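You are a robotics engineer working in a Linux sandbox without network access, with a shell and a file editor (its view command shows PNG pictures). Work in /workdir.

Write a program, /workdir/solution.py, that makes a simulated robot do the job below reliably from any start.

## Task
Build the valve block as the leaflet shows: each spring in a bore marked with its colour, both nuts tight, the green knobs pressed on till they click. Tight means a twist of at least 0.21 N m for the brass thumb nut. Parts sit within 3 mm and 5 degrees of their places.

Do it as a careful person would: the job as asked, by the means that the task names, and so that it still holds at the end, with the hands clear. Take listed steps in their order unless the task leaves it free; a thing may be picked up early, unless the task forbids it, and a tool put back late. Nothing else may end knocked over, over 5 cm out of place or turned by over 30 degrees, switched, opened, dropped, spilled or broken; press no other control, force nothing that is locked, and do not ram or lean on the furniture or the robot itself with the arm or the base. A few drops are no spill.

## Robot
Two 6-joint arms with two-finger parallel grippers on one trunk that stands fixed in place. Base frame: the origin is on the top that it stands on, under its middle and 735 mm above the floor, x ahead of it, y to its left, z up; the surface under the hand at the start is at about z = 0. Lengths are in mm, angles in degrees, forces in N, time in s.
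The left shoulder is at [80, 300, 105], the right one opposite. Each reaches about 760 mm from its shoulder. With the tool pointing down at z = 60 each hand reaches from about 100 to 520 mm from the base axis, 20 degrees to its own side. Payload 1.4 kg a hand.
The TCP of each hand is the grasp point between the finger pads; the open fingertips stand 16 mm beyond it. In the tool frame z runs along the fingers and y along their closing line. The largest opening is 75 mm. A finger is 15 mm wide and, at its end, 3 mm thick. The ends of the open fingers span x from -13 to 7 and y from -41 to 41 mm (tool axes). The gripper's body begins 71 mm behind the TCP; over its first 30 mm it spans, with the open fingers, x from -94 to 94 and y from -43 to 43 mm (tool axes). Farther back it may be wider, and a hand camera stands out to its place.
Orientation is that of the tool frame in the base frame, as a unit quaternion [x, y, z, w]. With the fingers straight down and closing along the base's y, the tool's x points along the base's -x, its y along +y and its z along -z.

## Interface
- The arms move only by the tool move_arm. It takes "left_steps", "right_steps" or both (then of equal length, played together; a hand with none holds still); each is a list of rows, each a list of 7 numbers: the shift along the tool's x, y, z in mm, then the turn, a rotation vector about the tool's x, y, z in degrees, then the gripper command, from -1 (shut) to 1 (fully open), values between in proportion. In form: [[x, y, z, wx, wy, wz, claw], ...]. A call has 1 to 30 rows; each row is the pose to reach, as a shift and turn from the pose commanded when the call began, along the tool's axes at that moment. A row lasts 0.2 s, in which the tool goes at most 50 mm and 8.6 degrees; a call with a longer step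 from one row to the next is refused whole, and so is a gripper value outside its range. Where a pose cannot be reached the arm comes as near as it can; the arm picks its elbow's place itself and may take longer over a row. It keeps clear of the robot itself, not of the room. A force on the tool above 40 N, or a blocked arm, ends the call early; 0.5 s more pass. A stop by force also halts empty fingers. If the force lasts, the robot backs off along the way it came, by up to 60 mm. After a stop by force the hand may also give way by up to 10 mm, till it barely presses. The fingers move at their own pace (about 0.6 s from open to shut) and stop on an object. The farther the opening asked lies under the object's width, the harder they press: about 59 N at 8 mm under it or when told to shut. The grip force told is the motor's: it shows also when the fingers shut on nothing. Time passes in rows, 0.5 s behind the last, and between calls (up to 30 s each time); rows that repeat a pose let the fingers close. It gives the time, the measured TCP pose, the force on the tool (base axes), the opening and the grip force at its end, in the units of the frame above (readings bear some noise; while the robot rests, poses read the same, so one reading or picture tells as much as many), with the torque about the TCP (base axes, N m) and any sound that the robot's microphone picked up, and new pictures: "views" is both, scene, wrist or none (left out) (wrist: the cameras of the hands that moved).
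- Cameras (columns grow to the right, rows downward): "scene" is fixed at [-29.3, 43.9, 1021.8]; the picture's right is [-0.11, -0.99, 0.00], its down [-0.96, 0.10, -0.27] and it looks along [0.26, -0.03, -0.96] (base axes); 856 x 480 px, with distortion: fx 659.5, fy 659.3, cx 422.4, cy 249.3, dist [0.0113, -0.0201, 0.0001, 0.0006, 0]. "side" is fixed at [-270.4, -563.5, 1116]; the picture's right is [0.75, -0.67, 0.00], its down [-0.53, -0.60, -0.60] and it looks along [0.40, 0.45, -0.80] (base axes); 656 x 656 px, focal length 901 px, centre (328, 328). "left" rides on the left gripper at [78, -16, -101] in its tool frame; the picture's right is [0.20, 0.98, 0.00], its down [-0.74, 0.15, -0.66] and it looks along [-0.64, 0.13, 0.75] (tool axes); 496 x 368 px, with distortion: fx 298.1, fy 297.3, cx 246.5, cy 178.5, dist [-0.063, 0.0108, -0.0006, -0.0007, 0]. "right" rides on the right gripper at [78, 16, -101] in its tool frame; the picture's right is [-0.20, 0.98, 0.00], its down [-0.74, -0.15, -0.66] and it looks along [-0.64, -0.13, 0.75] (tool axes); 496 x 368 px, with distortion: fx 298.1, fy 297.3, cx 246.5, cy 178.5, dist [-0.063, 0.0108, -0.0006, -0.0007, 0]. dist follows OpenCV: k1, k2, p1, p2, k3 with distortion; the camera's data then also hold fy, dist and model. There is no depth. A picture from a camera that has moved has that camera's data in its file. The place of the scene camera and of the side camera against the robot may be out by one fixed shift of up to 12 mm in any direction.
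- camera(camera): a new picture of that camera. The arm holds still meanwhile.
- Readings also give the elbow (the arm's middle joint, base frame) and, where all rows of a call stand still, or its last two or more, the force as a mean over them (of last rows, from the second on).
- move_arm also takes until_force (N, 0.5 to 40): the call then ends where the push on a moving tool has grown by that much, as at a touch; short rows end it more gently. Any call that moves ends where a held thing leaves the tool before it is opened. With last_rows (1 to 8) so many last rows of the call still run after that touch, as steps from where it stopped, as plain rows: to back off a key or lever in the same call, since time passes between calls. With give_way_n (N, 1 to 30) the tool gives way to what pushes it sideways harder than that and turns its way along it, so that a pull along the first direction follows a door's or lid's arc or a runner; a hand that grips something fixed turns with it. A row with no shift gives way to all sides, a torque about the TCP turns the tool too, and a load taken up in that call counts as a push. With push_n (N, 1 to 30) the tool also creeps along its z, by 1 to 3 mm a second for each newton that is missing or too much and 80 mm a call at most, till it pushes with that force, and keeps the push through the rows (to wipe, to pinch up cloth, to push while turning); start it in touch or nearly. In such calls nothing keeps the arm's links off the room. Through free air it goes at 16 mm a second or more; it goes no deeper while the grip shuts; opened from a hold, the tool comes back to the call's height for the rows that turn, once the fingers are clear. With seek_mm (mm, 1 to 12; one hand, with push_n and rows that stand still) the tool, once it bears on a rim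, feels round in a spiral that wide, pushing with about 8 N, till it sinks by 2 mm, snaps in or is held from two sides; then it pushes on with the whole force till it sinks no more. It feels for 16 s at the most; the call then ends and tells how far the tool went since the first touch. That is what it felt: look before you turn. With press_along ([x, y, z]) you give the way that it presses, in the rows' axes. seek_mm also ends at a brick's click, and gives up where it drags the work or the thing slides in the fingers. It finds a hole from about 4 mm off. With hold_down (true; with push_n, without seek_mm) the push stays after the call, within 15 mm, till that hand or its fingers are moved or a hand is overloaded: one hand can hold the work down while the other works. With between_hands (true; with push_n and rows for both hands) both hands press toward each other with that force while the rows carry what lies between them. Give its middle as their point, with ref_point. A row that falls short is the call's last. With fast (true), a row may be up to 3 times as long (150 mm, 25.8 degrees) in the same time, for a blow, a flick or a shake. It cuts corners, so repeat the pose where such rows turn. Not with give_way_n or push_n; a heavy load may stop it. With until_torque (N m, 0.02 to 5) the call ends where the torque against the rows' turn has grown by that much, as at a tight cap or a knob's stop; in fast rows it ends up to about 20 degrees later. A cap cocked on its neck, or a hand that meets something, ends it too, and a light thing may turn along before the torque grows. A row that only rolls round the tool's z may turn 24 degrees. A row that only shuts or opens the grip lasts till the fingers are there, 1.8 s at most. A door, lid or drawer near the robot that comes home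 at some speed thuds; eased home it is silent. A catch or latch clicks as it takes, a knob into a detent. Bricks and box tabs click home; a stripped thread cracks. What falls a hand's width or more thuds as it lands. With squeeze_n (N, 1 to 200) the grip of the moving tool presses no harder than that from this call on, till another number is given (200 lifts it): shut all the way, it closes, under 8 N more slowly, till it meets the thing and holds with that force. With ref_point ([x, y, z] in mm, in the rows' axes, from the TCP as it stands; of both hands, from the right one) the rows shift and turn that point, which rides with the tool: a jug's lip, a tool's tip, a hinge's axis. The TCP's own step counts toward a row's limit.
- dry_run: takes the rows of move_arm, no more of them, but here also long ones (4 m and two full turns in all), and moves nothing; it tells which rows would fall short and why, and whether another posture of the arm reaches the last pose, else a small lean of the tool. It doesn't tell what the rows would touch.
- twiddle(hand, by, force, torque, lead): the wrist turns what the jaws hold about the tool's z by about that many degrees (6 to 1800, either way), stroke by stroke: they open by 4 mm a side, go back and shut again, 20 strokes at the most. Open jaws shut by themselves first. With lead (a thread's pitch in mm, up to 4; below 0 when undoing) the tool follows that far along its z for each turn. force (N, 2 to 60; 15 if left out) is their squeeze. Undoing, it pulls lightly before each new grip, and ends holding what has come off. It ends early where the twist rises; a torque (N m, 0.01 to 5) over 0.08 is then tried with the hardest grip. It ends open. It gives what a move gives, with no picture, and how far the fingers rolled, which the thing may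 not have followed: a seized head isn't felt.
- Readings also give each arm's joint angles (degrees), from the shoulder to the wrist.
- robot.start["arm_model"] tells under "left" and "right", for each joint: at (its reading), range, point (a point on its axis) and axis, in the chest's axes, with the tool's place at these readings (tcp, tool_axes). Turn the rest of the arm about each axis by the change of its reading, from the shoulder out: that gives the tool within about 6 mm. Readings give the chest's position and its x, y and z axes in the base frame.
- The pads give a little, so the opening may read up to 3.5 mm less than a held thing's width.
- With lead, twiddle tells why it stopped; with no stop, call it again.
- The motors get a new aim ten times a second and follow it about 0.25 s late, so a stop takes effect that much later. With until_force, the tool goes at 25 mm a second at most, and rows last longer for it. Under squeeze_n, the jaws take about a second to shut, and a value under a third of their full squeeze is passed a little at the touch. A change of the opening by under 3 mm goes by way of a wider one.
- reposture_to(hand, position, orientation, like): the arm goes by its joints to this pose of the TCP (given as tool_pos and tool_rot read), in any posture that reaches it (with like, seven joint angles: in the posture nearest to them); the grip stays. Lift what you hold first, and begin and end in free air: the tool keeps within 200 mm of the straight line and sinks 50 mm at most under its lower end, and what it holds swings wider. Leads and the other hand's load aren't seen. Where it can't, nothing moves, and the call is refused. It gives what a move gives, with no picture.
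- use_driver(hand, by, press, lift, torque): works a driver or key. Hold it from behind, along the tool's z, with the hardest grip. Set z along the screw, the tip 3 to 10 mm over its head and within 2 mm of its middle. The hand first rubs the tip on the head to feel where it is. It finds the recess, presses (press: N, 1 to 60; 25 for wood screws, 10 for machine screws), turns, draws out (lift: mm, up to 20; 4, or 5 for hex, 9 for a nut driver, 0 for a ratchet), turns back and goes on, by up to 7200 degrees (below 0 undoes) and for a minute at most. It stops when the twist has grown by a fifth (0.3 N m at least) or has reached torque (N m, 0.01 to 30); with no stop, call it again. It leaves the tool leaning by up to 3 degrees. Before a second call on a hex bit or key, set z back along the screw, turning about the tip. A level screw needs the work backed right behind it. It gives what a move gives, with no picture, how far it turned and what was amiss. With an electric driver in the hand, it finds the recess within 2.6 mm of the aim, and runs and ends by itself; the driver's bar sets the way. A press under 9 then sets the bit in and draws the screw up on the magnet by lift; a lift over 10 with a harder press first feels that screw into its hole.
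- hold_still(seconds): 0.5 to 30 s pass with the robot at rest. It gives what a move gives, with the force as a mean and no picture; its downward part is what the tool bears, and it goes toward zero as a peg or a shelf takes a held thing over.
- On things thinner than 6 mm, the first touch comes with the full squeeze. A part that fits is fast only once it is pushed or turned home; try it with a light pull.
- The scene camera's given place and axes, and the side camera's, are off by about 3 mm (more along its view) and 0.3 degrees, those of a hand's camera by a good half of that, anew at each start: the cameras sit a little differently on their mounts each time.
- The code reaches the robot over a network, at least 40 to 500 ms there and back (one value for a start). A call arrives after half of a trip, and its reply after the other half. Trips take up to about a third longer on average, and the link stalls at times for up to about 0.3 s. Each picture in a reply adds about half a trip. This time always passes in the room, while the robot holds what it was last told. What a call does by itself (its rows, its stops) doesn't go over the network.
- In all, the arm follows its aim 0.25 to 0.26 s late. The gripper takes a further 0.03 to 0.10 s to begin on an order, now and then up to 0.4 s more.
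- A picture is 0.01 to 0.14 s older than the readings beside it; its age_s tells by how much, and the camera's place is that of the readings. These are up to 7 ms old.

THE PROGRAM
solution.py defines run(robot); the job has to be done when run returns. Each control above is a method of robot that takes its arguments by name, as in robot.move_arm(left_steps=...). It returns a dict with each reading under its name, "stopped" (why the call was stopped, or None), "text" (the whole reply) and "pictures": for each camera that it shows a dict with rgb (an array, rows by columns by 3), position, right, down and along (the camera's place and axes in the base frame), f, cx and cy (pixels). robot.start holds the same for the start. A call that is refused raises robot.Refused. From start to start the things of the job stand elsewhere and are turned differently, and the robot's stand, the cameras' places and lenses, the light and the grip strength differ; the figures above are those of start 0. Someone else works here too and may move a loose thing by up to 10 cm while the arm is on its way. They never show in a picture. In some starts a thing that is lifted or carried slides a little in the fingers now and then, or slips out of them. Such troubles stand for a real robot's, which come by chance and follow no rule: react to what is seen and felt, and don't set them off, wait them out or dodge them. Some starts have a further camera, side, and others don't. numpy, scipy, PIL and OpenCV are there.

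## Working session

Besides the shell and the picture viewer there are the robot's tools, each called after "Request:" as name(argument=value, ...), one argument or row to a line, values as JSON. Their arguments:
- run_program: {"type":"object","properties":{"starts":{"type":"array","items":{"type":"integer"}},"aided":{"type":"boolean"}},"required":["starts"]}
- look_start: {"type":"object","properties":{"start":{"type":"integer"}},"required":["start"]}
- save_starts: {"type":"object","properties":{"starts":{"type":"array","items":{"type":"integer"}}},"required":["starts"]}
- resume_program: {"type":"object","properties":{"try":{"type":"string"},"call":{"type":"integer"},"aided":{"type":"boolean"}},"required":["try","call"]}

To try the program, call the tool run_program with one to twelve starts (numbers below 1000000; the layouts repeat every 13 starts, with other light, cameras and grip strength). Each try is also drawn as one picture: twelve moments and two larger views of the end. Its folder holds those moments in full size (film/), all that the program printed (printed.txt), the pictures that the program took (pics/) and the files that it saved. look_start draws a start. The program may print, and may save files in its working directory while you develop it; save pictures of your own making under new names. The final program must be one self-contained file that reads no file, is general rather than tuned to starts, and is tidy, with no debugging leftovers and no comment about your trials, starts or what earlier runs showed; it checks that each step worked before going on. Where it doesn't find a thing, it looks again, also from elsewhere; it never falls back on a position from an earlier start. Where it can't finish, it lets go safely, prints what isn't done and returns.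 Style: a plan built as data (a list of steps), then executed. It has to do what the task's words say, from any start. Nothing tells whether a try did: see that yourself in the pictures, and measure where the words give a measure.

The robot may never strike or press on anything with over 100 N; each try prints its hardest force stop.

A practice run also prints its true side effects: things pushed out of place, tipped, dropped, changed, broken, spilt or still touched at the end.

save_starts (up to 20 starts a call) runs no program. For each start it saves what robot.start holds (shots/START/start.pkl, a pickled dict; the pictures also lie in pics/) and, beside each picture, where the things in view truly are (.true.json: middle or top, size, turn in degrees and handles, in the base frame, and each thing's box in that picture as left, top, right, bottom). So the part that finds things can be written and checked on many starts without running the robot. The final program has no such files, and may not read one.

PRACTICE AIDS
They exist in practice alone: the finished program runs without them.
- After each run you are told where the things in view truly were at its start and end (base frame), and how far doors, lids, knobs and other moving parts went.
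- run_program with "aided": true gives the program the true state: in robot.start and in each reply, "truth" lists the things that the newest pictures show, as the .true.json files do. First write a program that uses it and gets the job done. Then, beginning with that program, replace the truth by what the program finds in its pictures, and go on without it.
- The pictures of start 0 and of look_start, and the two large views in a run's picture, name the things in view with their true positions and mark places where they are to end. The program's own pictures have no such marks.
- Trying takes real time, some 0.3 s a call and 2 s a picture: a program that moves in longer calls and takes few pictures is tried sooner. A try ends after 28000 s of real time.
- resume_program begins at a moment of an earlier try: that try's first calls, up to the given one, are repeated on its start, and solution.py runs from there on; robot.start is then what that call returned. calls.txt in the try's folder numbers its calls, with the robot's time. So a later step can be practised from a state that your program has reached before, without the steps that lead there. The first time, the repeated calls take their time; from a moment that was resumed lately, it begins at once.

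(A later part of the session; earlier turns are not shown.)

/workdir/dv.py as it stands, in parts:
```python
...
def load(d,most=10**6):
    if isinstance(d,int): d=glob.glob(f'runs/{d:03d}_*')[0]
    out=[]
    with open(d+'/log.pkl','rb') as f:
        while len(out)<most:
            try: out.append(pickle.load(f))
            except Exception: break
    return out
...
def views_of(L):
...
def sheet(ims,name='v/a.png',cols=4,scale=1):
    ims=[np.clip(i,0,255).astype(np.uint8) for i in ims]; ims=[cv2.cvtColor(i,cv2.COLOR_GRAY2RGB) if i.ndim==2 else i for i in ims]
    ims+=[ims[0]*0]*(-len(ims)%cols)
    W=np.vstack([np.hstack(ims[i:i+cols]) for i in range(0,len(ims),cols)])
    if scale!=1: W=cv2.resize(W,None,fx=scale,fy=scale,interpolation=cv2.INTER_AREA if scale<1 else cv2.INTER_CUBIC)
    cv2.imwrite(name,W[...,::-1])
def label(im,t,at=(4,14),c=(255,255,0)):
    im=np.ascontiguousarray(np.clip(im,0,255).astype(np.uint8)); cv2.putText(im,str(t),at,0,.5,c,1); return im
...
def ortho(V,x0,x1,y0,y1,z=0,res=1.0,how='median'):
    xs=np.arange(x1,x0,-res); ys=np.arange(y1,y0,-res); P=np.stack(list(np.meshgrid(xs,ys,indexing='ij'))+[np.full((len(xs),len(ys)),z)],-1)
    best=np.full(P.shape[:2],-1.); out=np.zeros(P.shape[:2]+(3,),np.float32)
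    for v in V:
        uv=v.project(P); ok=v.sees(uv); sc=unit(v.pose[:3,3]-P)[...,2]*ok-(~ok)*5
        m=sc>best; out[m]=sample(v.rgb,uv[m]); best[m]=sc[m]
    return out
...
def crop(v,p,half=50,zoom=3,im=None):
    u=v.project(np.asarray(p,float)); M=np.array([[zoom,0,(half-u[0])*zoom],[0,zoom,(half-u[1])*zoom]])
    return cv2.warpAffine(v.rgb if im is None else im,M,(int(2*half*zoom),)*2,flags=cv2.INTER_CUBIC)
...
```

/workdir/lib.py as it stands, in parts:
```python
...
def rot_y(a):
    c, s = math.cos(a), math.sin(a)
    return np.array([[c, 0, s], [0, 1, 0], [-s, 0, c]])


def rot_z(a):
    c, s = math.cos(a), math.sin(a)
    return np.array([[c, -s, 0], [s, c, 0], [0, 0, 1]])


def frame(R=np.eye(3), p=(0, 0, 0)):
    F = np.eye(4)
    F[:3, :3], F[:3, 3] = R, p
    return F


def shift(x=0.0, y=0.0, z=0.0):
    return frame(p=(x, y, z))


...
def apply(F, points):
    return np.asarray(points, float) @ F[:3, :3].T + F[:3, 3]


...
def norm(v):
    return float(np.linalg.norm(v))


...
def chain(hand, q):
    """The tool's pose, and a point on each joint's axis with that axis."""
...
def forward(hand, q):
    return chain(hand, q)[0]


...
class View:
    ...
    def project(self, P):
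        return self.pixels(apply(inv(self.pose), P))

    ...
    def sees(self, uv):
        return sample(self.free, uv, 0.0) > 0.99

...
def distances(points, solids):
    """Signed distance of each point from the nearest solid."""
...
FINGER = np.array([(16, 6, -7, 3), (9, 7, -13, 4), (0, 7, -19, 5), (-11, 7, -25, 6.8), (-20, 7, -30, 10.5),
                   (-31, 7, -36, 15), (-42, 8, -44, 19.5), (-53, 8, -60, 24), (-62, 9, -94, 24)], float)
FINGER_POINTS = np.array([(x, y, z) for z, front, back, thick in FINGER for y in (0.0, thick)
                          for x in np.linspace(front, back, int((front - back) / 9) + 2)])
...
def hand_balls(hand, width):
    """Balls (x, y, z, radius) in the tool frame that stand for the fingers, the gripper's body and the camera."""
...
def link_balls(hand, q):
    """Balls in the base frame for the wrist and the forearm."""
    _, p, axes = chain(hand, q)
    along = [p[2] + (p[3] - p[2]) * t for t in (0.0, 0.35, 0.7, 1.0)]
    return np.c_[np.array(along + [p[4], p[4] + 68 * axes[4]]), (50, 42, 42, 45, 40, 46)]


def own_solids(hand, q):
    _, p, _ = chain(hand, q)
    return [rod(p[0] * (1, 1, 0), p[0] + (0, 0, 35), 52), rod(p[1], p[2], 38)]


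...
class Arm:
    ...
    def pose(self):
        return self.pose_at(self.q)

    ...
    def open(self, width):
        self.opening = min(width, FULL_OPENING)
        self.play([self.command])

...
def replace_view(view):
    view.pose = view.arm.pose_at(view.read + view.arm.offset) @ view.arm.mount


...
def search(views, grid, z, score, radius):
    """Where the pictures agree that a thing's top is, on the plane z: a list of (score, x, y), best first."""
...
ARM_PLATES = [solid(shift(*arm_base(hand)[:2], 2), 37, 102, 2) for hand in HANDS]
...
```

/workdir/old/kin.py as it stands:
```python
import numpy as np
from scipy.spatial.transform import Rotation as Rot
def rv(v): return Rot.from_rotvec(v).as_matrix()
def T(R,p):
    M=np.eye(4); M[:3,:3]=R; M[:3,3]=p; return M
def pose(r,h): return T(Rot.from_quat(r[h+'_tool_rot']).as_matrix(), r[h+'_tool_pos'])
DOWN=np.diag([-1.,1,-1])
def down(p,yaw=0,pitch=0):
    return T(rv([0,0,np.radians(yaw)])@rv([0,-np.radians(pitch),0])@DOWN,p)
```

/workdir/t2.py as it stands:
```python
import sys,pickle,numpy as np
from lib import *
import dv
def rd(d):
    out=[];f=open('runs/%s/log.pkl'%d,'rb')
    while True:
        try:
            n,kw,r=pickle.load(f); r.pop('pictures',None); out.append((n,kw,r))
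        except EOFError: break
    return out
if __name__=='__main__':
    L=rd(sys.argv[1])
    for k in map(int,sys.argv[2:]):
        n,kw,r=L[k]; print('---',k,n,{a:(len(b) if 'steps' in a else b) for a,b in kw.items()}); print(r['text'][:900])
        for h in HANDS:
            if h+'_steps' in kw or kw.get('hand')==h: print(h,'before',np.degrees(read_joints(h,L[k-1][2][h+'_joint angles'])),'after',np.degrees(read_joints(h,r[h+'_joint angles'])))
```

```bash
cd /workdir && cat > t3.py <<'E'
from lib import *
import re,collections
out,rq=pickle.load(open('runs/024_start2/probes.pkl','rb'))
cnt=collections.Counter(); B=[]; F=[]
for which,qs,ds,t in out:
    m=re.search(r'\(row (\d+): ([^;]*); short by ([\d.]+) mm and ([\d.]+)',t)
    if not m: cnt[which,t[:30]]+=1; F.append((which,qs[-1],np.nanmin(ds))); continue
    row=int(m.group(1))
    cnt[which,m.group(2),row>6]+=1
    if row>6 and 'body' in m.group(2):
        k=row-6-float(m.group(3))/4; k=max(k,0); i=int(k); q=qs[i]+(qs[min(i+1,len(qs)-1)]-qs[i])*(k-i)
        B.append((which,q,np.interp(k,np.arange(len(ds)),ds)))
for k,v in cnt.items(): print(k,v)
for w in 'ABC':
    d=np.array([b[2] for b in B if b[0]==w]); f=np.array([b[2] for b in F if b[0]==w])
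    print(w,'boundary',len(d),np.percentile(d,[0,5,25,50,75,95,100]),'free',len(f),np.percentile(f,[0,5,25,50,75,95,100]) if len(f) else '')
pickle.dump((B,F,rq),open('bound.pkl','wb'))
E
python3 t3.py
```

```text
('A', "the arm would meet the robot's body", True) 457
('A', 'every row is in reach') 63
('A', "the arm would meet the robot's body", False) 51
('A', 'joint 4 at its end (1 is at the shoulder)', False) 28
('A', 'joint 6 at its end (1 is at the shoulder)', False) 1
('B', "the arm would meet the robot's body", True) 109
('B', 'every row is in reach') 86
('B', "the arm would meet the robot's body", False) 46
('B', 'joint 4 at its end (1 is at the shoulder)', False) 3
('B', 'joint 6 at its end (1 is at the shoulder)', False) 4
('B', 'joint 4, 6 at its end (1 is at the shoulder)', False) 2
('C', "the arm would meet the robot's body", True) 106
('C', 'joint 6 at its end (1 is at the shoulder)', False) 13
('C', 'the arm would meet the other arm', True) 17
('C', 'every row is in reach') 41
('C', "the arm would meet the robot's body", False) 22
('C', 'joint 4 at its end (1 is at the shoulder)', False) 1
A boundary 457 [-10.6   -1.1    6.73  14.28  24.51  46.65  57.69] free 63 [-8.49 -6.07  1.01  8.79 19.1  29.69 45.58]
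B boundary 109 [-25.37 -20.64 -15.78 -12.73  -6.28  -2.84  55.  ] free 86 [-23.85 -16.85  -9.59  -5.23  -1.39  13.49  30.53]
C boundary 106 [-15.69  -8.02   3.88  12.14  23.2   37.81  45.26] free 41 [-16.05 -12.91  -3.61   8.84  15.8   27.16  29.5 ]
```

```bash
cd /workdir && cat > t4.py <<'E'
from lib import *
B,Fr,rq=pickle.load(open('bound.pkl','rb'))
b=hand_balls('left',40.); nf=2*len(FINGER_POINTS)
groups={'fing':np.flatnonzero((np.arange(len(b))<nf)&(b[:,2]>-55)),'rail':np.flatnonzero((np.arange(len(b))<nf)&(b[:,2]<=-55)),'body':nf+np.arange(30),'cam':[nf+30,nf+31],'motor':[nf+32,nf+33]}
rows=[]
for w,q,d in B:
    if w!='A': continue
    F=forward('left',q); P=apply(F,b[:,:3]); S=own_solids('left',q)+[ARM_PLATES[0]]; L=link_balls('left',q)
    D={(g,s):(distances(P[i],[S[k]])-b[i,3]).min() for g,i in groups.items() for k,s in enumerate(('base','upper','plate'))}
    D.update({('wrist',s):(distances(L[3:,:3],[S[k]])-L[3:,3]).min() for k,s in enumerate(('base','upper'))})
    best=min(D,key=D.get); rows.append((best,D[best],q,F[:3,3],D))
for key in sorted(set(r[0] for r in rows)):
    d=np.array([r[1] for r in rows if r[0]==key]); print(key,len(d),np.percentile(d,[0,10,25,50,75,90,100]))
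print('min over boundary of each pair')
for key in rows[0][4]: print(key,np.percentile([r[4][key] for r in rows],[0,2,5,10,25]))
import matplotlib
E
python3 t4.py 2>&1 | tail -40
```

```text
('body', 'base') 56 [ 5.69  8.77 13.02 16.1  19.16 24.3  36.03]
('body', 'upper') 3 [32.87 32.91 32.97 33.07 35.73 37.33 38.4 ]
('cam', 'base') 108 [-10.6   -3.16   1.23   4.71  10.48  13.92  42.76]
('cam', 'plate') 6 [-5.99 -5.18 -1.27  9.61 28.44 39.25 44.33]
('cam', 'upper') 58 [-3.17  0.61  3.91  6.52  8.72 11.81 35.22]
('fing', 'base') 55 [-1.08  4.96  8.1  14.43 18.44 19.78 27.18]
('fing', 'plate') 95 [ 0.13  9.63 14.83 19.48 24.48 30.72 36.22]
('fing', 'upper') 5 [10.43 12.79 16.32 32.85 42.81 47.35 50.37]
('rail', 'base') 62 [-0.4  10.23 13.38 16.22 18.82 20.08 55.54]
('rail', 'upper') 8 [11.76 12.29 13.34 27.05 32.33 34.51 37.1 ]
('wrist', 'base') 1 [16.54 16.54 16.54 16.54 16.54 16.54 16.54]
min over boundary of each pair
('fing', 'base') [-1.86  5.05  8.94 13.25 17.82]
('fing', 'upper') [ 7.14 11.   13.62 21.84 36.95]
('fing', 'plate') [ 0.13  8.08 13.65 17.21 26.52]
('rail', 'base') [-0.4  10.09 12.34 14.03 17.79]
('rail', 'upper') [ 7.96 14.71 17.31 21.19 31.08]
('rail', 'plate') [41.64 65.48 69.28 72.69 82.8 ]
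('body', 'base') [ 5.69  9.66 12.68 14.14 18.77]
('body', 'upper') [11.58 15.   16.8  18.99 23.71]
('body', 'plate') [45.55 74.85 79.15 82.78 93.25]
('cam', 'base') [-10.6   -3.24   0.18   3.24  11.02]
('cam', 'upper') [-3.17  0.21  3.29  5.39 13.73]
('cam', 'plate') [ -5.99  44.83  68.93  81.6  103.17]
('motor', 'base') [23.23 25.86 28.27 30.49 40.48]
('motor', 'upper') [25.   28.42 32.   35.53 44.8 ]
('motor', 'plate') [ 75.22  88.25  94.38  99.89 110.37]
('wrist', 'base') [ 0.29 29.05 38.13 44.55 56.49]
('wrist', 'upper') [12.32 37.62 46.31 52.53 63.61]
Traceback (most recent call last):
  File "/workdir/t4.py", line 16, in <module>
    import matplotlib
ModuleNotFoundError: No module named 'matplotlib'
```

```bash
cd /workdir && grep -n "pick\|TROUBLE" runs/022_start40/printed.txt | tail -8; grep -n "pick\|TROUBLE" runs/022_start48/printed.txt | tail -8;  grep -n "pick\|TROUBLE" runs/022_start50/printed.txt | tail -4;  grep -n "pick\|TROUBLE" runs/022_start51/printed.txt | tail -4; cat > t5.py <<'E'
from lib import *
import re
from scipy.optimize import least_squares
out,rq=pickle.load(open('runs/024_start2/probes.pkl','rb'))
B=[];Fr=[]
for which,qs,ds,t in out:
    m=re.search(r'\(row (\d+): ([^;]*); short by ([\d.]+) mm and ([\d.]+)',t)
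    if not m: Fr+= [(which,q) for q in qs[::-4][:3]]; continue
    row=int(m.group(1))
    if row>7 and 'body' in m.group(2):
        k=row-6-float(m.group(3))/4; k=max(k,0); i=int(k); q=qs[i]+(qs[min(i+1,len(qs)-1)]-qs[i])*(k-i)
        B.append((which,q,float(m.group(3)),float(m.group(4))))
print(collections.Counter((b[0],b[2]) for b in B).most_common(30))
pickle.dump((B,Fr,rq),open('bound.pkl','wb'))
E
python3 t5.py
```

```text
339:  pick knob right merit 0.20 score 0.87 [  70. -416.    0.] tilt 16 yaw -110 gape 40 call 623
341:## TROUBLE call 625 knob 57.0: the right arm was stopped: out of reach
355:  pick knob right merit 0.20 score 0.87 [  70. -416.    0.] tilt 16 yaw -110 gape 40 call 673
357:## TROUBLE call 675 knob 57.0: the right arm was stopped: out of reach
1262:TROUBLE call 525 knob 57.0: the right arm was stopped: out of reach
1264:TROUBLE call 575 knob 57.0: the right arm was stopped: out of reach
1266:TROUBLE call 625 knob 57.0: the right arm was stopped: out of reach
1268:TROUBLE call 675 knob 57.0: the right arm was stopped: out of reach
417:## TROUBLE call 889 knob 57.0: the left arm was stopped: out of reach
1320:TROUBLE call 217 gasket 0.0: the cover is not where it was
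1322:TROUBLE call 273 gasket 0.0: the cover is not where it was
1324:TROUBLE call 329 gasket 0.0: the cover is not where it was
1327:TROUBLE call 733 knob 57.0: the left arm was stopped: out of reach
1329:TROUBLE call 785 knob 57.0: the left arm was stopped: out of reach
1331:TROUBLE call 837 knob 57.0: the left arm was stopped: out of reach
1333:TROUBLE call 889 knob 57.0: the left arm was stopped: out of reach
1197:TROUBLE call 381 nut 100.0: the right arm was stopped: stopped in row 12 (right hand): the arm was blocked (arm near the robot's body); the commanded pose is now the measured one
1201:TROUBLE call 431 nut 100.0: the right arm was stopped: stopped in row 13 (right hand): the arm was blocked (arm near the robot's body); the commanded pose is now the measured one
1205:TROUBLE call 481 nut 100.0: the right arm was stopped: stopped in row 14 (right hand): the arm was blocked (arm near the robot's body); the commanded pose is now the measured one
1209:TROUBLE call 531 nut 100.0: the right arm was stopped: stopped in row 14 (right hand): the arm was blocked (arm near the robot's body); the commanded pose is now the measured one
1197:TROUBLE call 348 nut 100.0: the left arm was stopped: out of reach
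1201:TROUBLE call 397 nut 100.0: the left arm was stopped: stopped in row 26 (left hand): the arm was blocked (arm near the robot's body); the commanded pose is now the measured one
1204:TROUBLE call 447 nut 100.0: the left arm was stopped: stopped in row 23 (left hand): the arm was blocked (arm near the robot's body); the commanded pose is now the measured one
1207:TROUBLE call 497 nut 100.0: the left arm was stopped: stopped in row 21 (left hand): the arm was blocked (arm near the robot's body); the commanded pose is now the measured one
[(('A', 5.0), 120), (('A', 6.0), 119), (('A', 4.0), 112), (('A', 3.0), 57), (('A', 7.0), 47), (('C', 5.0), 30), (('B', 4.0), 29), (('B', 5.0), 25), (('B', 6.0), 24), (('C', 6.0), 22), (('C', 3.0), 21), (('B', 7.0), 20), (('C', 4.0), 19), (('C', 7.0), 14), (('B', 3.0), 10)]
```

```bash
cd /workdir && grep -n "^  knob\|^  nut" runs/022_start*/printed.txt | awk -F: '{print $1, $3}' | sed 's/runs.022_//; s/.printed.txt//' | awk '!s[$1 $2]++' ; cat > t6.py <<'E'
from dv import *
import sys
def surveyed_views(d,n=70):
    L=load('runs/'+d,n); st=pickle.load(open('runs/%s/states.pkl'%d,'rb'))[0]
    arms,V=views_of(L[:st['n']+1])
    for h,a in arms.items():
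        for k in ('offset','stand','mount'): setattr(a,k,st['arms'][h][k])
    for v in V: replace_view(v)
    return V
if __name__=='__main__':
    ims=[]
    for d,p in (('022_start40',(70,-416,8)),('022_start48',(128,-250,8)),('022_start50',(142,-302,8)),('022_start51',(125,370,8))):
        V=surveyed_views(d); p=np.array(p,float)
        V=sorted([v for v in V if v.sees(v.project(p))],key=lambda v:norm(v.pose[:3,3]-p))
        ims+=[label(crop(v,p,75,2),d) for v in (V*3)[:3]]
    sheet(ims,cols=3)
E
python3 t6.py
```

```text
start39   nut (372,-176,0 0.79) (358,44,0 0.76)
start39   knob (120,-54,0 0.98) (-16,-152,0 0.94) (484,-242,0 0.94)
start40   nut (198,-374,0 0.80) (166,-110,0 0.60)
start40   knob (338,-44,0 0.97) (72,-172,0 0.96) (472,-448,0 0.96) (70,-416,0 0.87)
start42   nut (248,-350,0 0.85) (166,-352,0 0.82) (398,-238,0 0.39)
start42   knob (130,-156,0 0.97) (436,-14,0 0.96) (446,-66,0 0.96) (344,-434,0 0.96)
start43   nut (192,-54,0 0.64) (160,-196,0 0.40)
start43   knob (132,48,0 0.98) (368,-108,0 0.98) (434,-254,0 0.96) (320,-82,0 0.72)
start44   nut (418,-272,0 0.81)
start44   knob (446,-336,0 0.97) (404,-472,0 0.97) (346,-600,0 0.96) (202,-224,0 0.96)
start45   nut (388,-56,0 0.71) (178,-222,0 0.41)
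start45   knob (388,-162,0 0.98) (432,-440,0 0.97) (182,-402,0 0.87) (122,-428,0 0.87)
start46   nut (462,-364,0 0.80) (326,-184,0 0.65) (348,-266,0 0.41) (358,-388,0 0.39)
start46   knob (350,26,0 0.97) (130,-176,0 0.96) (188,-222,0 0.96) (442,-150,0 0.67)
start47   nut (290,-360,0 0.80) (484,-370,0 0.76)
start47   knob (112,-98,0 0.98) (412,-78,0 0.97) (376,-400,0 0.97) (478,-290,0 0.95)
start48   nut (118,-68,0 0.67) (204,-138,0 0.57)
start48   knob (350,-96,0 0.98) (384,-58,0 0.97) (128,-250,0 0.96) (180,-272,0 0.94)
start49   nut (400,262,0 0.80) (436,94,0 0.74)
start49   knob (294,154,0 0.97) (436,182,0 0.97) (426,-20,0 0.91) (322,378,0 0.86)
start50   nut (144,-306,0 0.80) (56,-92,0 0.72)
start50   knob (76,58,0 0.97) (398,-104,0 0.96) (464,-30,0 0.96) (364,-240,0 0.96)
start51   nut (330,256,0 0.85) (122,376,0 0.69)
start51   knob (180,296,0 0.96) (102,138,0 0.94) (464,104,0 0.94) (448,62,0 0.94)
```

View /workdir/v/a.png

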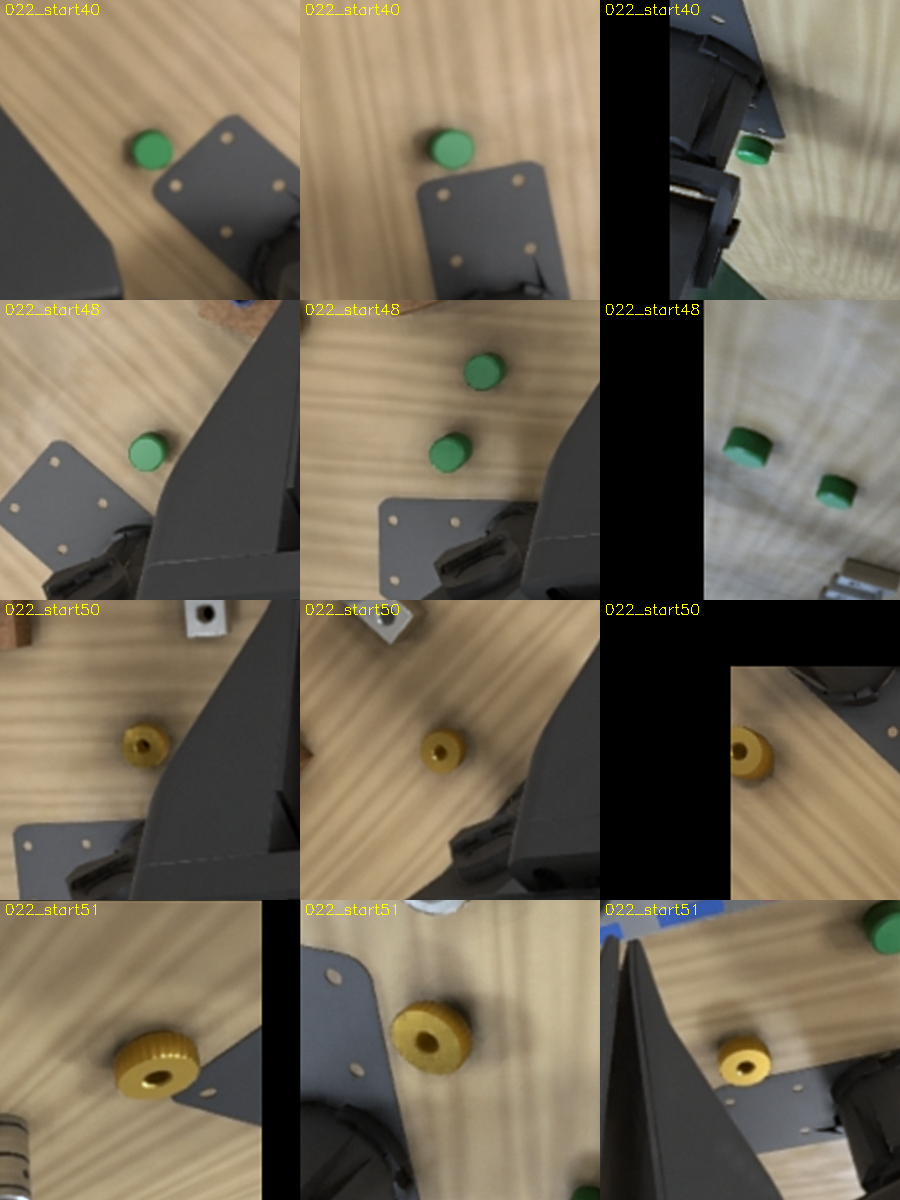

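```bash
cd /workdir && cat > t7.py <<'E'
from lib import *
from scipy.optimize import least_squares
import sys
B,Fr,rq=pickle.load(open('bound.pkl','rb'))
Q=np.array([b[1] for b in B if b[0]=='A']); QF=np.array([q for w,q in Fr if w=='A'])
def prep(Q):
    out=[]
    for q in Q:
        F,p,ax=chain('left',q); R0=rot_z(q[0]); out.append((F,frame(R0,(60,300,0)),frame(R0@rot_y(q[1]),p[1])))
    return [np.array(a) for a in zip(*out)]
def box(P,F,c,h,r):
    L=np.abs(np.einsum('nkj,nji->nki',P-F[:,None,:3,3],F[:,:3,:3])-c)-np.maximum(np.array(h)-r,0)
    return np.linalg.norm(np.maximum(L,0),axis=2)+np.minimum(L.max(2),0)-r
def cyl(P,F,c,r,h,axis=2):
    L=np.einsum('nkj,nji->nki',P-F[:,None,:3,3],F[:,:3,:3])-c; o=[k for k in range(3) if k!=axis]
    a=np.hypot(L[...,o[0]],L[...,o[1]])-r; b=np.abs(L[...,axis])-h
    return np.hypot(np.maximum(a,0),np.maximum(b,0))+np.minimum(np.maximum(a,b),0)
one=FINGER_POINTS+(0,20,0); FP=np.vstack([one,one*(1,-1,1)])
HB=np.array([(x,y,z) for x in np.linspace(10,-94,9) for y in np.linspace(-43,43,5) for z in (-71,-91)])
X0=dict(m=18,px=37,py=102,ph=4,br=35,bh=60,sx=20,sz=105,sr=35,sh=45,ur=28,uy=40,ux=0,cx=86,cy=-16,cz=-110,cr=10,hb=0,nr=35)
def model(x,G,parts=False):
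    p=dict(zip(X0,x)); F,F0,F1=G; n=len(F); W=np.broadcast_to(shift(60,300,0),(n,4,4))
    pts=np.vstack([FP,HB,[(p['cx'],p['cy'],p['cz'])],[(-44,0,-110),(-44,0,-166)]]); rad=np.r_[np.zeros(len(FP)),np.full(len(HB),p['hb']),p['cr'],32,32]
    P=np.einsum('nij,kj->nki',F[:,:3,:3],pts)+F[:,None,:3,3]
    D=np.stack([box(P,W,(0,0,0),(p['px'],p['py'],p['ph']),0),cyl(P,W,(0,0,0),p['br'],p['bh']),cyl(P,F0,(p['sx'],0,p['sz']),p['sr'],p['sh'],1),
        box(P,F1,(p['ux'],0,132),(p['ur'],p['uy'],132),10),cyl(P,F0,(0,0,0),p['nr'],105)],2)-rad[:,None]-p['m']
    if parts:
        k=D.reshape(n,-1).argmin(1); return np.searchsorted([len(FP),len(FP)+len(HB),len(FP)+len(HB)+1],k//5,side='right'),k%5,P[np.arange(n),k//5]
    return D.min((1,2))
if __name__=='__main__':
    G,GF=prep(Q),prep(QF); x0=np.array(list(X0.values()),float)
    s=least_squares(lambda x:np.r_[model(x,G),np.minimum(model(x,GF),0),0.05*(x-x0)],x0,loss='soft_l1',f_scale=2.,diff_step=None,x_scale=10.)
    print({k:round(v,1) for k,v in zip(X0,s.x)}); d=model(s.x,G); a,b,P=model(s.x,G,True)
    print('all',np.percentile(d,[0,5,25,50,75,95,100]),'free',np.percentile(model(s.x,GF),[0,5,25]))
    for i in range(4):
        for j in range(5):
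            m=(a==i)&(b==j)
            if m.any(): print(['fing','body','cam','motor'][i],['plate','base','shoulder','upper','neck'][j],m.sum(),np.percentile(d[m],[0,10,50,90,100]))
    m=(b==0)&(a==0); o=np.argsort(P[m,2]); print(np.c_[P[m]-(60,300,0),d[m]+s.x[0]][o][::2].round(0))
E
python3 t7.py
```

```text
{'m': np.float64(-1.9), 'px': np.float64(41.2), 'py': np.float64(109.0), 'ph': np.float64(54.6), 'br': np.float64(35.0), 'bh': np.float64(60.0), 'sx': np.float64(17.0), 'sz': np.float64(97.8), 'sr': np.float64(54.8), 'sh': np.float64(17.8), 'ur': np.float64(33.4), 'uy': np.float64(27.5), 'ux': np.float64(5.4), 'cx': np.float64(79.6), 'cy': np.float64(-18.2), 'cz': np.float64(-101.0), 'cr': np.float64(20.1), 'hb': np.float64(-5.1), 'nr': np.float64(59.3)}
all [-10.89  -4.98  -1.58   0.06   1.59   5.38  11.91] free [-8.61  1.58  9.05]
fing plate 149 [-8.09 -4.32 -0.18  5.25 11.91]
fing shoulder 157 [-5.38 -2.56  0.19  2.02  6.04]
fing neck 1 [-7.25 -7.25 -7.25 -7.25 -7.25]
body shoulder 16 [-4.72 -3.84  0.54  4.28  6.52]
cam plate 9 [-10.89  -9.4   -2.44   8.39  11.74]
cam shoulder 74 [-6.54 -3.63 -0.04  2.99  5.66]
cam upper 23 [-5.93 -2.69  1.67  4.83  6.66]
cam neck 26 [-6.92 -3.64  0.78  4.68  5.49]
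[[  25.  -99.   -2.  -10.]
 [ -36.   82.    7.   -5.]
 [  32. -106.   15.   -3.]
 [ -20.  105.   22.   -4.]
 [ -33.  101.   25.   -8.]
 [  12.  109.   29.   -0.]
 [ -31.  100.   34.   -9.]
 [  25.  105.   40.   -4.]
 [ -29.  103.   41.   -6.]
 [  38. -103.   42.   -3.]
 [  41. -109.   43.    0.]
 [ -37.  102.   43.   -4.]
 [  39.   94.   43.   -2.]
 [  31.  105.   44.   -4.]
 [  36.   99.   44.   -5.]
 [  30.  103.   45.   -6.]
 [  33.  102.   45.   -7.]
 [  28. -107.   45.   -2.]
 [  35. -100.   45.   -6.]
 [  32. -103.   46.   -6.]
 [  34.  103.   46.   -6.]
 [ -33.  101.   46.   -8.]
 [  41.  -98.   46.   -1.]
 [  31.  107.   46.   -2.]
 [  35.  102.   47.   -6.]
 [  39.   89.   47.   -2.]
 [  23.  108.   47.   -1.]
 [  37.  -98.   48.   -4.]
 [ -23.  106.   48.   -3.]
 [  34.   98.   48.   -7.]
 [  35.  101.   48.   -6.]
 [ -41.   94.   49.   -0.]
 [  39.   94.   49.   -2.]
 [  17.  110.   49.    1.]
 [  40.   94.   49.   -1.]
 [  32. -106.   49.   -3.]
 [ -42.   85.   49.    1.]
 [  30.  106.   49.   -3.]
 [ -40.  107.   50.   -1.]
 [  31.  102.   50.   -5.]
 [  29.  107.   50.   -2.]
 [  42.   82.   50.    1.]
 [  32.  101.   50.   -4.]
 [  26.  104.   50.   -4.]
 [  41.   93.   51.    0.]
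 [ -21.  109.   51.    0.]
 [  37.   98.   51.   -3.]
 [  35. -102.   51.   -3.]
 [  20.  107.   51.   -2.]
 [  36. -104.   52.   -3.]
 [  20.  107.   52.   -2.]
 [  37. -107.   52.   -2.]
 [  41.   96.   52.   -0.]
 [ -35.  106.   52.   -2.]
 [  36.  109.   52.   -0.]
 [  39.  -97.   52.   -2.]
 [  30. -111.   52.    2.]
 [  39. -106.   53.   -2.]
 [ -31.  101.   53.   -2.]
 [  40.  -99.   53.   -2.]
 [ -40.   96.   53.   -1.]
 [ -31.  107.   53.   -1.]
 [ -22.  108.   53.   -1.]
 [ -12.  112.   54.    3.]
 [   9.  112.   54.    3.]
 [  18.  113.   55.    4.]
 [  -3.  112.   55.    3.]
 [  43.  106.   56.    2.]
 [  11.  113.   56.    4.]
 [  21. -111.   56.    3.]
 [  44.  -86.   57.    3.]
 [   4.  113.   57.    4.]
 [  -7.  112.   59.    5.]
 [  -9.  112.   60.    6.]
 [  19.  107.   65.   10.]]
```

```bash
cd /workdir && cat > t8.py <<'E'
from t7 import *
def corners(c,h,n=(3,3,3)):
    g=np.stack(np.meshgrid(*[np.linspace(-1,1,k) for k in n],indexing='ij'),-1).reshape(-1,3); return np.array(c)+g*np.array(h)
FD=np.array([(x,y,z) for z in np.linspace(16,-62,14) for front,back,thick in [[np.interp(-z,-FINGER[:,0],FINGER[:,k]) for k in (1,2,3)]] for y in (0,thick) for x in np.linspace(front,back,int((front-back)/9)+2)])
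one=FD+(0,20,0); FP=np.vstack([one,one*(1,-1,1)])
X0=dict(px=41,py=109,ph=55,pr=5,sx=10,sy=0,sz=98,shx=50,shy=40,shz=50,sr=25,ux=5,uy=0,uhx=33,uhy=28,ur=10,cx=80,cy=-17,cz=-103,cr=20,hb=-3,rail=0,hull=0,mr=32,bx=0,bz=40,br=55)
def model(x,G,parts=False):
    p=dict(zip(X0,x)); F,F0,F1=G; n=len(F); W=np.broadcast_to(shift(60,300,0),(n,4,4))
    fp=FP.copy(); back=np.interp(-fp[:,2],-FINGER[:,0],FINGER[:,2]); line=-7+(fp[:,2]-16)/78*87
    fp[:,0]+=p['hull']/30*(line-back)*(7-fp[:,0])/(7-back)
    pts=np.vstack([fp,HB,[(p['cx'],p['cy'],p['cz'])],[(-44,0,-110),(-44,0,-166)]]); rad=np.r_[np.where(FP[:,2]<-50,p['rail'],0),np.full(len(HB),p['hb']),p['cr'],p['mr'],p['mr']]
    P=np.einsum('nij,kj->nki',F[:,:3,:3],pts)+F[:,None,:3,3]
    D=np.stack([box(P,W,(0,0,0),(p['px'],p['py'],p['ph']),p['pr']),box(P,F0,(p['sx'],p['sy'],p['sz']),(p['shx'],p['shy'],p['shz']),p['sr']),
        box(P,F1,(p['ux'],p['uy'],132),(p['uhx'],p['uhy'],160),p['ur']),cyl(P,F0,(p['bx'],0,0),p['br'],p['bz']+50)],2)-rad[:,None]
    if parts:
        k=D.reshape(n,-1).argmin(1); return np.searchsorted([len(FP),len(FP)+len(HB),len(FP)+len(HB)+1],k//4,side='right'),k%4,P[np.arange(n),k//4],pts[k//4]
    return D.min((1,2))
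if __name__=='__main__':
    G,GF=prep(Q),prep(QF); x0=np.array(list(X0.values()),float)
    s=least_squares(lambda x:np.r_[model(x,G),np.minimum(model(x,GF),0),0.05*(x-x0)],x0,loss='soft_l1',f_scale=2.,x_scale=10.,max_nfev=40)
    print({k:round(float(v),1) for k,v in zip(X0,s.x)}); d=model(s.x,G); a,b,P,T=model(s.x,G,True)
    print('all',np.percentile(d,[0,5,25,50,75,95,100]),'free',np.percentile(model(s.x,GF),[0,5,25]))
    for i in range(4):
        for j in range(4):
            m=(a==i)&(b==j)
            if m.any(): print(['fing','body','cam','motor'][i],['plate','shoulder','upper','neck'][j],m.sum(),np.percentile(d[m],[0,10,50,90,100]))
    m=(a==0)
    for z in sorted(set(T[m,2].round())): 
        for lab,mm in (('front',T[:,0]>0),('back',T[:,0]<=0)):
            k=m&(T[:,2].round()==z)&mm
            if k.sum()>2: print(z,lab,k.sum(),np.percentile(d[k],[10,50,90]))
E
time python3 t8.py
```

```text
{'px': 38.1, 'py': 105.1, 'ph': 55.4, 'pr': -9.8, 'sx': 14.4, 'sy': -3.5, 'sz': 98.2, 'shx': 54.4, 'shy': 39.6, 'shz': 50.7, 'sr': 46.2, 'ux': 6.6, 'uy': -0.3, 'uhx': 34.6, 'uhy': 14.4, 'ur': -5.3, 'cx': 83.2, 'cy': -19.4, 'cz': -106.6, 'cr': 17.3, 'hb': -6.9, 'rail': 1.0, 'hull': 10.2, 'mr': 32.0, 'bx': -2.2, 'bz': 40.3, 'br': 51.6}
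all [-11.18  -3.91  -1.66   0.13   1.67   5.28  12.98] free [-9.7   0.83  8.32]
fing plate 150 [-6.05 -3.63  0.11  5.19  8.88]
fing shoulder 122 [-5.3  -2.58  0.12  2.15  3.54]
fing upper 45 [-2.38 -0.99  0.08  1.14  4.94]
body shoulder 11 [-5.35 -2.72  0.52  3.42  4.8 ]
cam plate 9 [-11.18  -8.47  -2.12   6.93   9.88]
cam shoulder 83 [-5.77 -3.37  0.05  4.23 12.98]
cam upper 33 [-3.41 -2.85  0.39  4.41  8.59]
cam neck 2 [-0.15 -0.12 -0.01  0.1   0.13]
-62.0 front 61 [-2.68 -0.75  2.39]
-62.0 back 34 [0.12 1.19 2.26]
-56.0 front 18 [-2.97 -1.78  0.55]
-56.0 back 21 [-0.81 -0.18  2.25]
-44.0 front 7 [-1.74  0.48  4.74]
-44.0 back 8 [-2.26  1.64  5.48]
-38.0 front 14 [-1.44 -0.25  2.44]
-38.0 back 3 [-2.29 -1.25 -0.61]
-32.0 front 8 [-2.22 -0.84  1.97]
-32.0 back 10 [-2.6  -0.9   2.03]
-26.0 front 13 [-1.13  0.7   5.25]
-26.0 back 8 [-2.68 -1.1   1.55]
-20.0 front 10 [-2.46  1.11  4.01]
-20.0 back 14 [-2.31 -0.08  1.01]
-14.0 front 6 [-1.46  0.93  3.75]
-14.0 back 5 [-2.25  0.45  3.88]
-8.0 front 11 [-4.01  0.89  7.13]
-8.0 back 4 [-1.42  0.88  1.76]
-2.0 front 10 [-3.23 -0.24  2.58]
-2.0 back 6 [-3.02 -0.92  1.61]
4.0 front 5 [-1.96  0.72  5.07]
4.0 back 4 [-2.48 -0.75  1.95]
10.0 front 19 [-5.06 -0.81  3.79]
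16.0 front 11 [-2.31  1.34  3.63]
real	4m49.091s
user	4m33.494s
sys	0m8.742s
```

```bash
cd /workdir
for s in 42 46 49; do grep -n "TROUBLE\|heard\|stopped" runs/022_start$s/printed.txt | grep "##"; done; python3 t2.py 022_start49 58 59 140 | grep -v "chest\|elbow\|torque\|joint"; sed -n 1,60p runs/022_start49/printed.txt | cut -c1-170
```

```text
46:## TROUBLE call 91 liner 19.0: the liner slipped out of the left hand
47:## stopped stopped in row 1 (left hand): the held thing left the tool; the commanded pose is now the measured one call 92
49:## TROUBLE call 93 liner 19.0: the left arm was stopped: stopped in row 1 (left hand): the held thing left the tool; the commanded pose is now the measured one
279:## stopped stopped in row 21 (right hand): the held thing left the tool; the commanded pose is now the measured one call 518
281:## TROUBLE call 519 nut 100.0: the right arm was stopped: stopped in row 21 (right hand): the held thing left the tool; the commanded pose is now the measured one
18:## stopped stopped in row 10 (left hand): the held thing left the tool; the commanded pose is now the measured one call 59
20:## TROUBLE call 60 liner -57.0: the liner slipped out of the left hand
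66:## heard thud call 140
67:## stopped stopped in row 11 (left hand): the held thing left the tool; the commanded pose is now the measured one call 140
69:## TROUBLE call 141 liner 19.0: the liner slipped out of the left hand
87:## TROUBLE call 193 liner 19.0: the liner is not where it was
105:## TROUBLE call 246 liner 19.0: the liner is not where it was
123:## TROUBLE call 299 liner 19.0: the liner is not where it was
--- 58 move_arm {'left_steps': 5, 'views': 'wrist'}
time: 240.9
left_tool_pos: [348.7, 264.2, 68.1]
left_tool_rot: [0.081, 0.997, -0.006, 0.009]
left_ft_force: [-0.7, -0.6, -1.1]
left_width: 24.0
left_grasp_force: 46.3
right_tool_pos: [19.0, -527.7, 171.0]
right_tool_rot: [0.766, 0.64, -0.046, 0.039]
right_ft_force: [-0.4, 1.7, -0.4]
right_width: 2.0
right_grasp_force: 0.0
left before [-7.  15.  15.7 57.9 -0.7 -2.3] after [-7.  13.9 11.7 63.3 -0.7 -2.3]
--- 59 move_arm {'left_steps': 10, 'views': 'wrist'}
time: 244.6
left_tool_pos: [256.2, 241.1, 109.6]
left_tool_rot: [-0.01, 1.0, -0.01, 0.004]
left_ft_force: [0.3, 0.0, -0.1]
left_width: 0.2
left_grasp_force: 45.7
right_tool_pos: [18.9, -527.6, 171.0]
right_tool_rot: [0.766, 0.64, -0.047, 0.038]
right_ft_force: [-0.3, 0.0, 0.5]
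right_width: 2.0
right_grasp_force: 0.1
stopped in row 10 (left hand): the held thing left the tool; the commanded pose is now the measured one
left before [-7.  13.9 11.7 63.3 -0.7 -2.3] after [-12.9  -6.   23.8  71.5  -1.1  13.9]
--- 140 move_arm {'left_steps': 20, 'views': 'wrist'}
time: 514.7
left_tool_pos: [422.3, 413.3, 191.9]
left_tool_rot: [-0.213, 0.95, 0.04, 0.226]
left_ft_force: [-2.4, -1.1, -1.8]
left_width: 0.4
left_grasp_force: 0.0
right_tool_pos: [17.5, -527.0, 170.8]
right_tool_rot: [0.764, 0.642, -0.048, 0.035]
right_ft_force: [-0.8, 1.0, -1.1]
right_width: 2.0
right_grasp_force: 0.0
heard: thud
stopped in row 11 (left hand): the held thing left the tool; the commanded pose is now the measured one
left before [ 32.9  51.9 -47.9  58.7  -1.7  -2. ] after [ 17.1  10.3 -10.8  64.    2.5   7.6]
body [260.02 299.56  50.  ] 90.3 ['red', 'blue', 'blue', 'red'] call 54
  left True [ 0.   -0.05 -0.12  1.87  0.61 -0.71] [ 8.63 -2.45 -4.39] [-0.01 -0.72 -0.  ]
  right False [ 0. -0. -0. -0.  0. -0.] [ 1.13 -0.02 -4.12] [-0.01 -0.61 -0.  ]
  liner (350,266,0 0.94) (520,592,0 0.87) (248,668,0 0.86) (162,298,0 0.80) (222,-176,0 0.48) (218,-138,0 0.42)
  red spring (220,-46,20 0.93) (194,28,20 0.88)
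  blue spring (180,66,20 0.95) (206,-8,20 0.85)
  spool (256,10,5 0.90) (242,46,5 0.89) (268,-28,5 0.86) (230,84,5 0.81)
  gasket (344,535,13 1.00)
  cover (150,526,1 1.00)
  nut (400,262,0 0.80) (436,94,0 0.74)
  knob (294,154,0 0.97) (436,182,0 0.97) (426,-20,0 0.91) (322,378,0 0.86)
## stock 6 2 2 4 1 1 2 4
Step(action='put in', kind='liner', x=np.float64(-57.0)) call 54 t 216.4 182.6
  pick liner left merit 0.99 score 0.94 [350. 266.   0.] tilt 0 yaw -10 gape 43 call 54
  sight liner 0.78 76 [ 1.51 -0.77  0.1 ] [-0.03 -0.03  0.  ]
  width 24.0 46.8 [ 0.59  0.18 -0.54]
  grip 0.77 65 [-0.06  0.03  0.15] [ 0.   -0.08  0.  ] w 24.0 | slid 0.8 67 [-0.27  0.06  0.53] -0.1
## stopped stopped in row 10 (left hand): the held thing left the tool; the commanded pose is now the measured one call 59
put in the liner: the liner slipped out of the left hand
## TROUBLE call 60 liner -57.0: the liner slipped out of the left hand
body [260.02 299.56  50.  ] 90.3 ['red', 'blue', 'blue', 'red'] call 108
  left True [ 0.   -0.05 -0.12  1.87  0.61 -0.71] [ 8.63 -2.45 -4.39] [-0.01 -0.72 -0.  ]
  right False [ 0. -0. -0. -0.  0. -0.] [ 1.13 -0.02 -4.12] [-0.01 -0.61 -0.  ]
  liner (160,300,0 0.85) (248,666,0 0.84) (520,590,0 0.82) (222,-172,0 0.43) (218,-138,0 0.41) (216,-198,0 0.35)
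  red spring (194,30,20 0.92) (220,-46,20 0.90)
  blue spring (180,66,20 0.95) (204,-6,20 0.89)
  spool (242,46,5 0.89) (268,-26,5 0.86) (228,84,5 0.82) (256,8,5 0.78)
  gasket (344,534,13 1.00)
  cover (150,526,-0 1.00)
  nut (400,262,0 0.84) (436,92,0 0.82)
  knob (436,182,0 0.96) (320,378,0 0.96) (296,154,0 0.94) (428,-18,0 0.87)
## stock 6 2 2 4 1 1 2 4
Step(action='put in', kind='liner', x=np.float64(-57.0)) call 108 t 337.9 423.4
  pick liner left merit 0.97 score 0.85 [160. 300.   0.] tilt 0 yaw 40 gape 43 call 108
  sight liner 0.66 64 [ 0.95 -1.86 -0.06] [ 0.    0.02 -0.  ]
  width 23.5 47.2 [-0.09  0.22 -1.04]
  grip 0.68 56 [-0.49 -0.05 -0.14] [0.02 0.07 0.  ] w 23.5 | slid 0.73 61 [-1.63  0.11  2.4 ] 0.4
  grip 0.72 59 [ 0.15  0.01 -0.04] [ 0.   -0.07 -0.  ] w 23.5 | slid 0.7 59 [-0.55  0.15  1.7 ] 0.3
  body 1.0 242 [ 0.1  -0.5   0.01] [-0.02  0.05 -0.01]
  grip 0.7 57 [ 0.   -0.02 -0.01] [-0.    0.01 -0.  ] w 23.5 | slid 0.72 60 [-0.68  0.07  1.65] 0.4
  body 1.0 242 [-0.07 -0.3   0.23] [-0.    0.05  0.03]
  over miss [-0.59  0.28 -0.12] -0.09
  peck [ 0.  0. -8.] [ 0.66 -0.28 -8.62] [1.4, 0.4, 0.4]
  peck [  0.66  -0.28 -22.  ] [  0.5    0.11 -22.92] [0.3, 0.9, 0.2]
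  body 0.99 256 [ 0.08 -0.67  0.07] [ 0.06  0.11 -0.12]
  height liner 0.96 23 [ 0.3   0.05 -0.07]
Step(action='put in', kind='liner', x=np.float64(-19.0)) call 121 t 461.9 423.4
  pick liner left merit 0.99 score 0.84 [248. 666.   0.] tilt 0 yaw 70 gape 43 call 121
  sight liner 0.81 79 [ 2.09  2.55 -0.06] [ 0.04 -0.03  0.  ]
  width 24.0 46.1 [ 0.2  -0.32 -2.49]
  grip 0.77 66 [-0.07  0.12 -0.09] [-0.02 -0.14  0.  ] w 24.0 | slid 0.86 74 [-1.11  0.36  2.39] 0.3
  grip 0.68 58 [ 0.21 -0.04 -0.23] [-0.04  0.53  0.  ] w 23.6 | slid 0.71 60 [0.15 0.04 0.59] 1.2
  body 1.0 246 [ 0.79 -0.56 -0.13] [ 0.06  0.04 -0.02]
  grip 0.69 59 [ 0.08 -0.01 -0.07] [-0.01  0.11  0.  ] w 23.6 | slid 0.68 58 [ 0.4  -0.01 -0.21] 0.5
  body 1.0 245 [ 0.61 -0.11  0.02] [0.02 0.05 0.09]
  over miss [ 0.44 -0.05  0.03] 0.08
  peck [ 0.  0. -8.] [-0.03 -0.63 -8.3 ] [2.8, -0.3, 0.0]
  peck [ -0.03  -0.63 -22.  ] [  0.01  -0.45 -21.71] [0.8, -0.6, -0.1]
  body 1.0 263 [ 0.33 -0.52 -0.01] [0.03 0.04 0.  ]
  height liner 1.0 24 [ 0.03  0.11 -0.37]
```

```bash
cd /workdir && cat > t9.py <<'E'
from t6 import *
V=surveyed_views('022_start44')
im=ortho(V,-130,620,-880,420,z=8,res=1.0)
cv2.imwrite('v/a.png',np.clip(im,0,255).astype(np.uint8)[...,::-1])
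E
python3 t9.py; grep -n "examine\|relay\|TROUBLE" runs/022_start48/printed.txt | head -30; grep -n "^  cover\|^  gasket" runs/022_start48/printed.txt
```

```text
178:  examine gasket 0.63 [336.07 208.62  15.27] [92.07 -0.71  1.23]
179:  examine cover 0.32 [444.88 292.35   9.42] [171.58   2.55 -11.03]
181:## TROUBLE call 217 gasket 0.0: the cover is not where it was
195:  examine gasket 0.63 [335.88 209.43  14.98] [92.24 -0.09 -0.01]
196:  examine cover 0.3 [444.77 292.     9.72] [171.38   2.35 -10.84]
198:## TROUBLE call 273 gasket 0.0: the cover is not where it was
212:  examine gasket 0.62 [335.72 209.21  14.62] [92.27 -0.06  0.  ]
213:  examine cover 0.34 [442.67 283.82  11.49] [176.13   3.   -10.79]
215:## TROUBLE call 329 gasket 0.0: the cover is not where it was
229:  examine gasket 0.61 [335.82 209.09  14.62] [92.28 -0.08 -0.  ]
230:  examine cover 0.57 [442.82 287.06  13.83] [173.79   5.23  -9.32]
231:## relay cover [442.82 287.06  13.83] -> [170.  80.   0.]
237:  examine cover 0.87 [170.89  79.05   0.27] [-89.65   0.03   0.08]
238:  examine gasket 0.78 [336.04 209.99  14.21] [92.38 -0.04  0.  ]
253:  examine cover 0.7 [170.53  80.46  -0.22] [-89.5   -0.05   0.07]
369:## TROUBLE call 733 knob 57.0: the left arm was stopped: out of reach
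385:## TROUBLE call 785 knob 57.0: the left arm was stopped: out of reach
401:## TROUBLE call 837 knob 57.0: the left arm was stopped: out of reach
417:## TROUBLE call 889 knob 57.0: the left arm was stopped: out of reach
1320:TROUBLE call 217 gasket 0.0: the cover is not where it was
1322:TROUBLE call 273 gasket 0.0: the cover is not where it was
1324:TROUBLE call 329 gasket 0.0: the cover is not where it was
1326:relay cover [442.82 287.06  13.83] -> [170.  80.   0.]
1327:TROUBLE call 733 knob 57.0: the left arm was stopped: out of reach
1329:TROUBLE call 785 knob 57.0: the left arm was stopped: out of reach
1331:TROUBLE call 837 knob 57.0: the left arm was stopped: out of reach
1333:TROUBLE call 889 knob 57.0: the left arm was stopped: out of reach
8:  gasket (337,210,14 1.00)
9:  cover (443,288,13 1.00)
189:  gasket (337,210,14 1.00)
190:  cover (443,287,13 1.00)
206:  gasket (336,210,14 1.00)
207:  cover (443,286,14 1.00)
223:  gasket (337,210,13 1.00)
224:  cover (444,287,13 1.00)
377:  gasket 
378:  cover 
393:  gasket 
394:  cover 
409:  gasket 
410:  cover 
```

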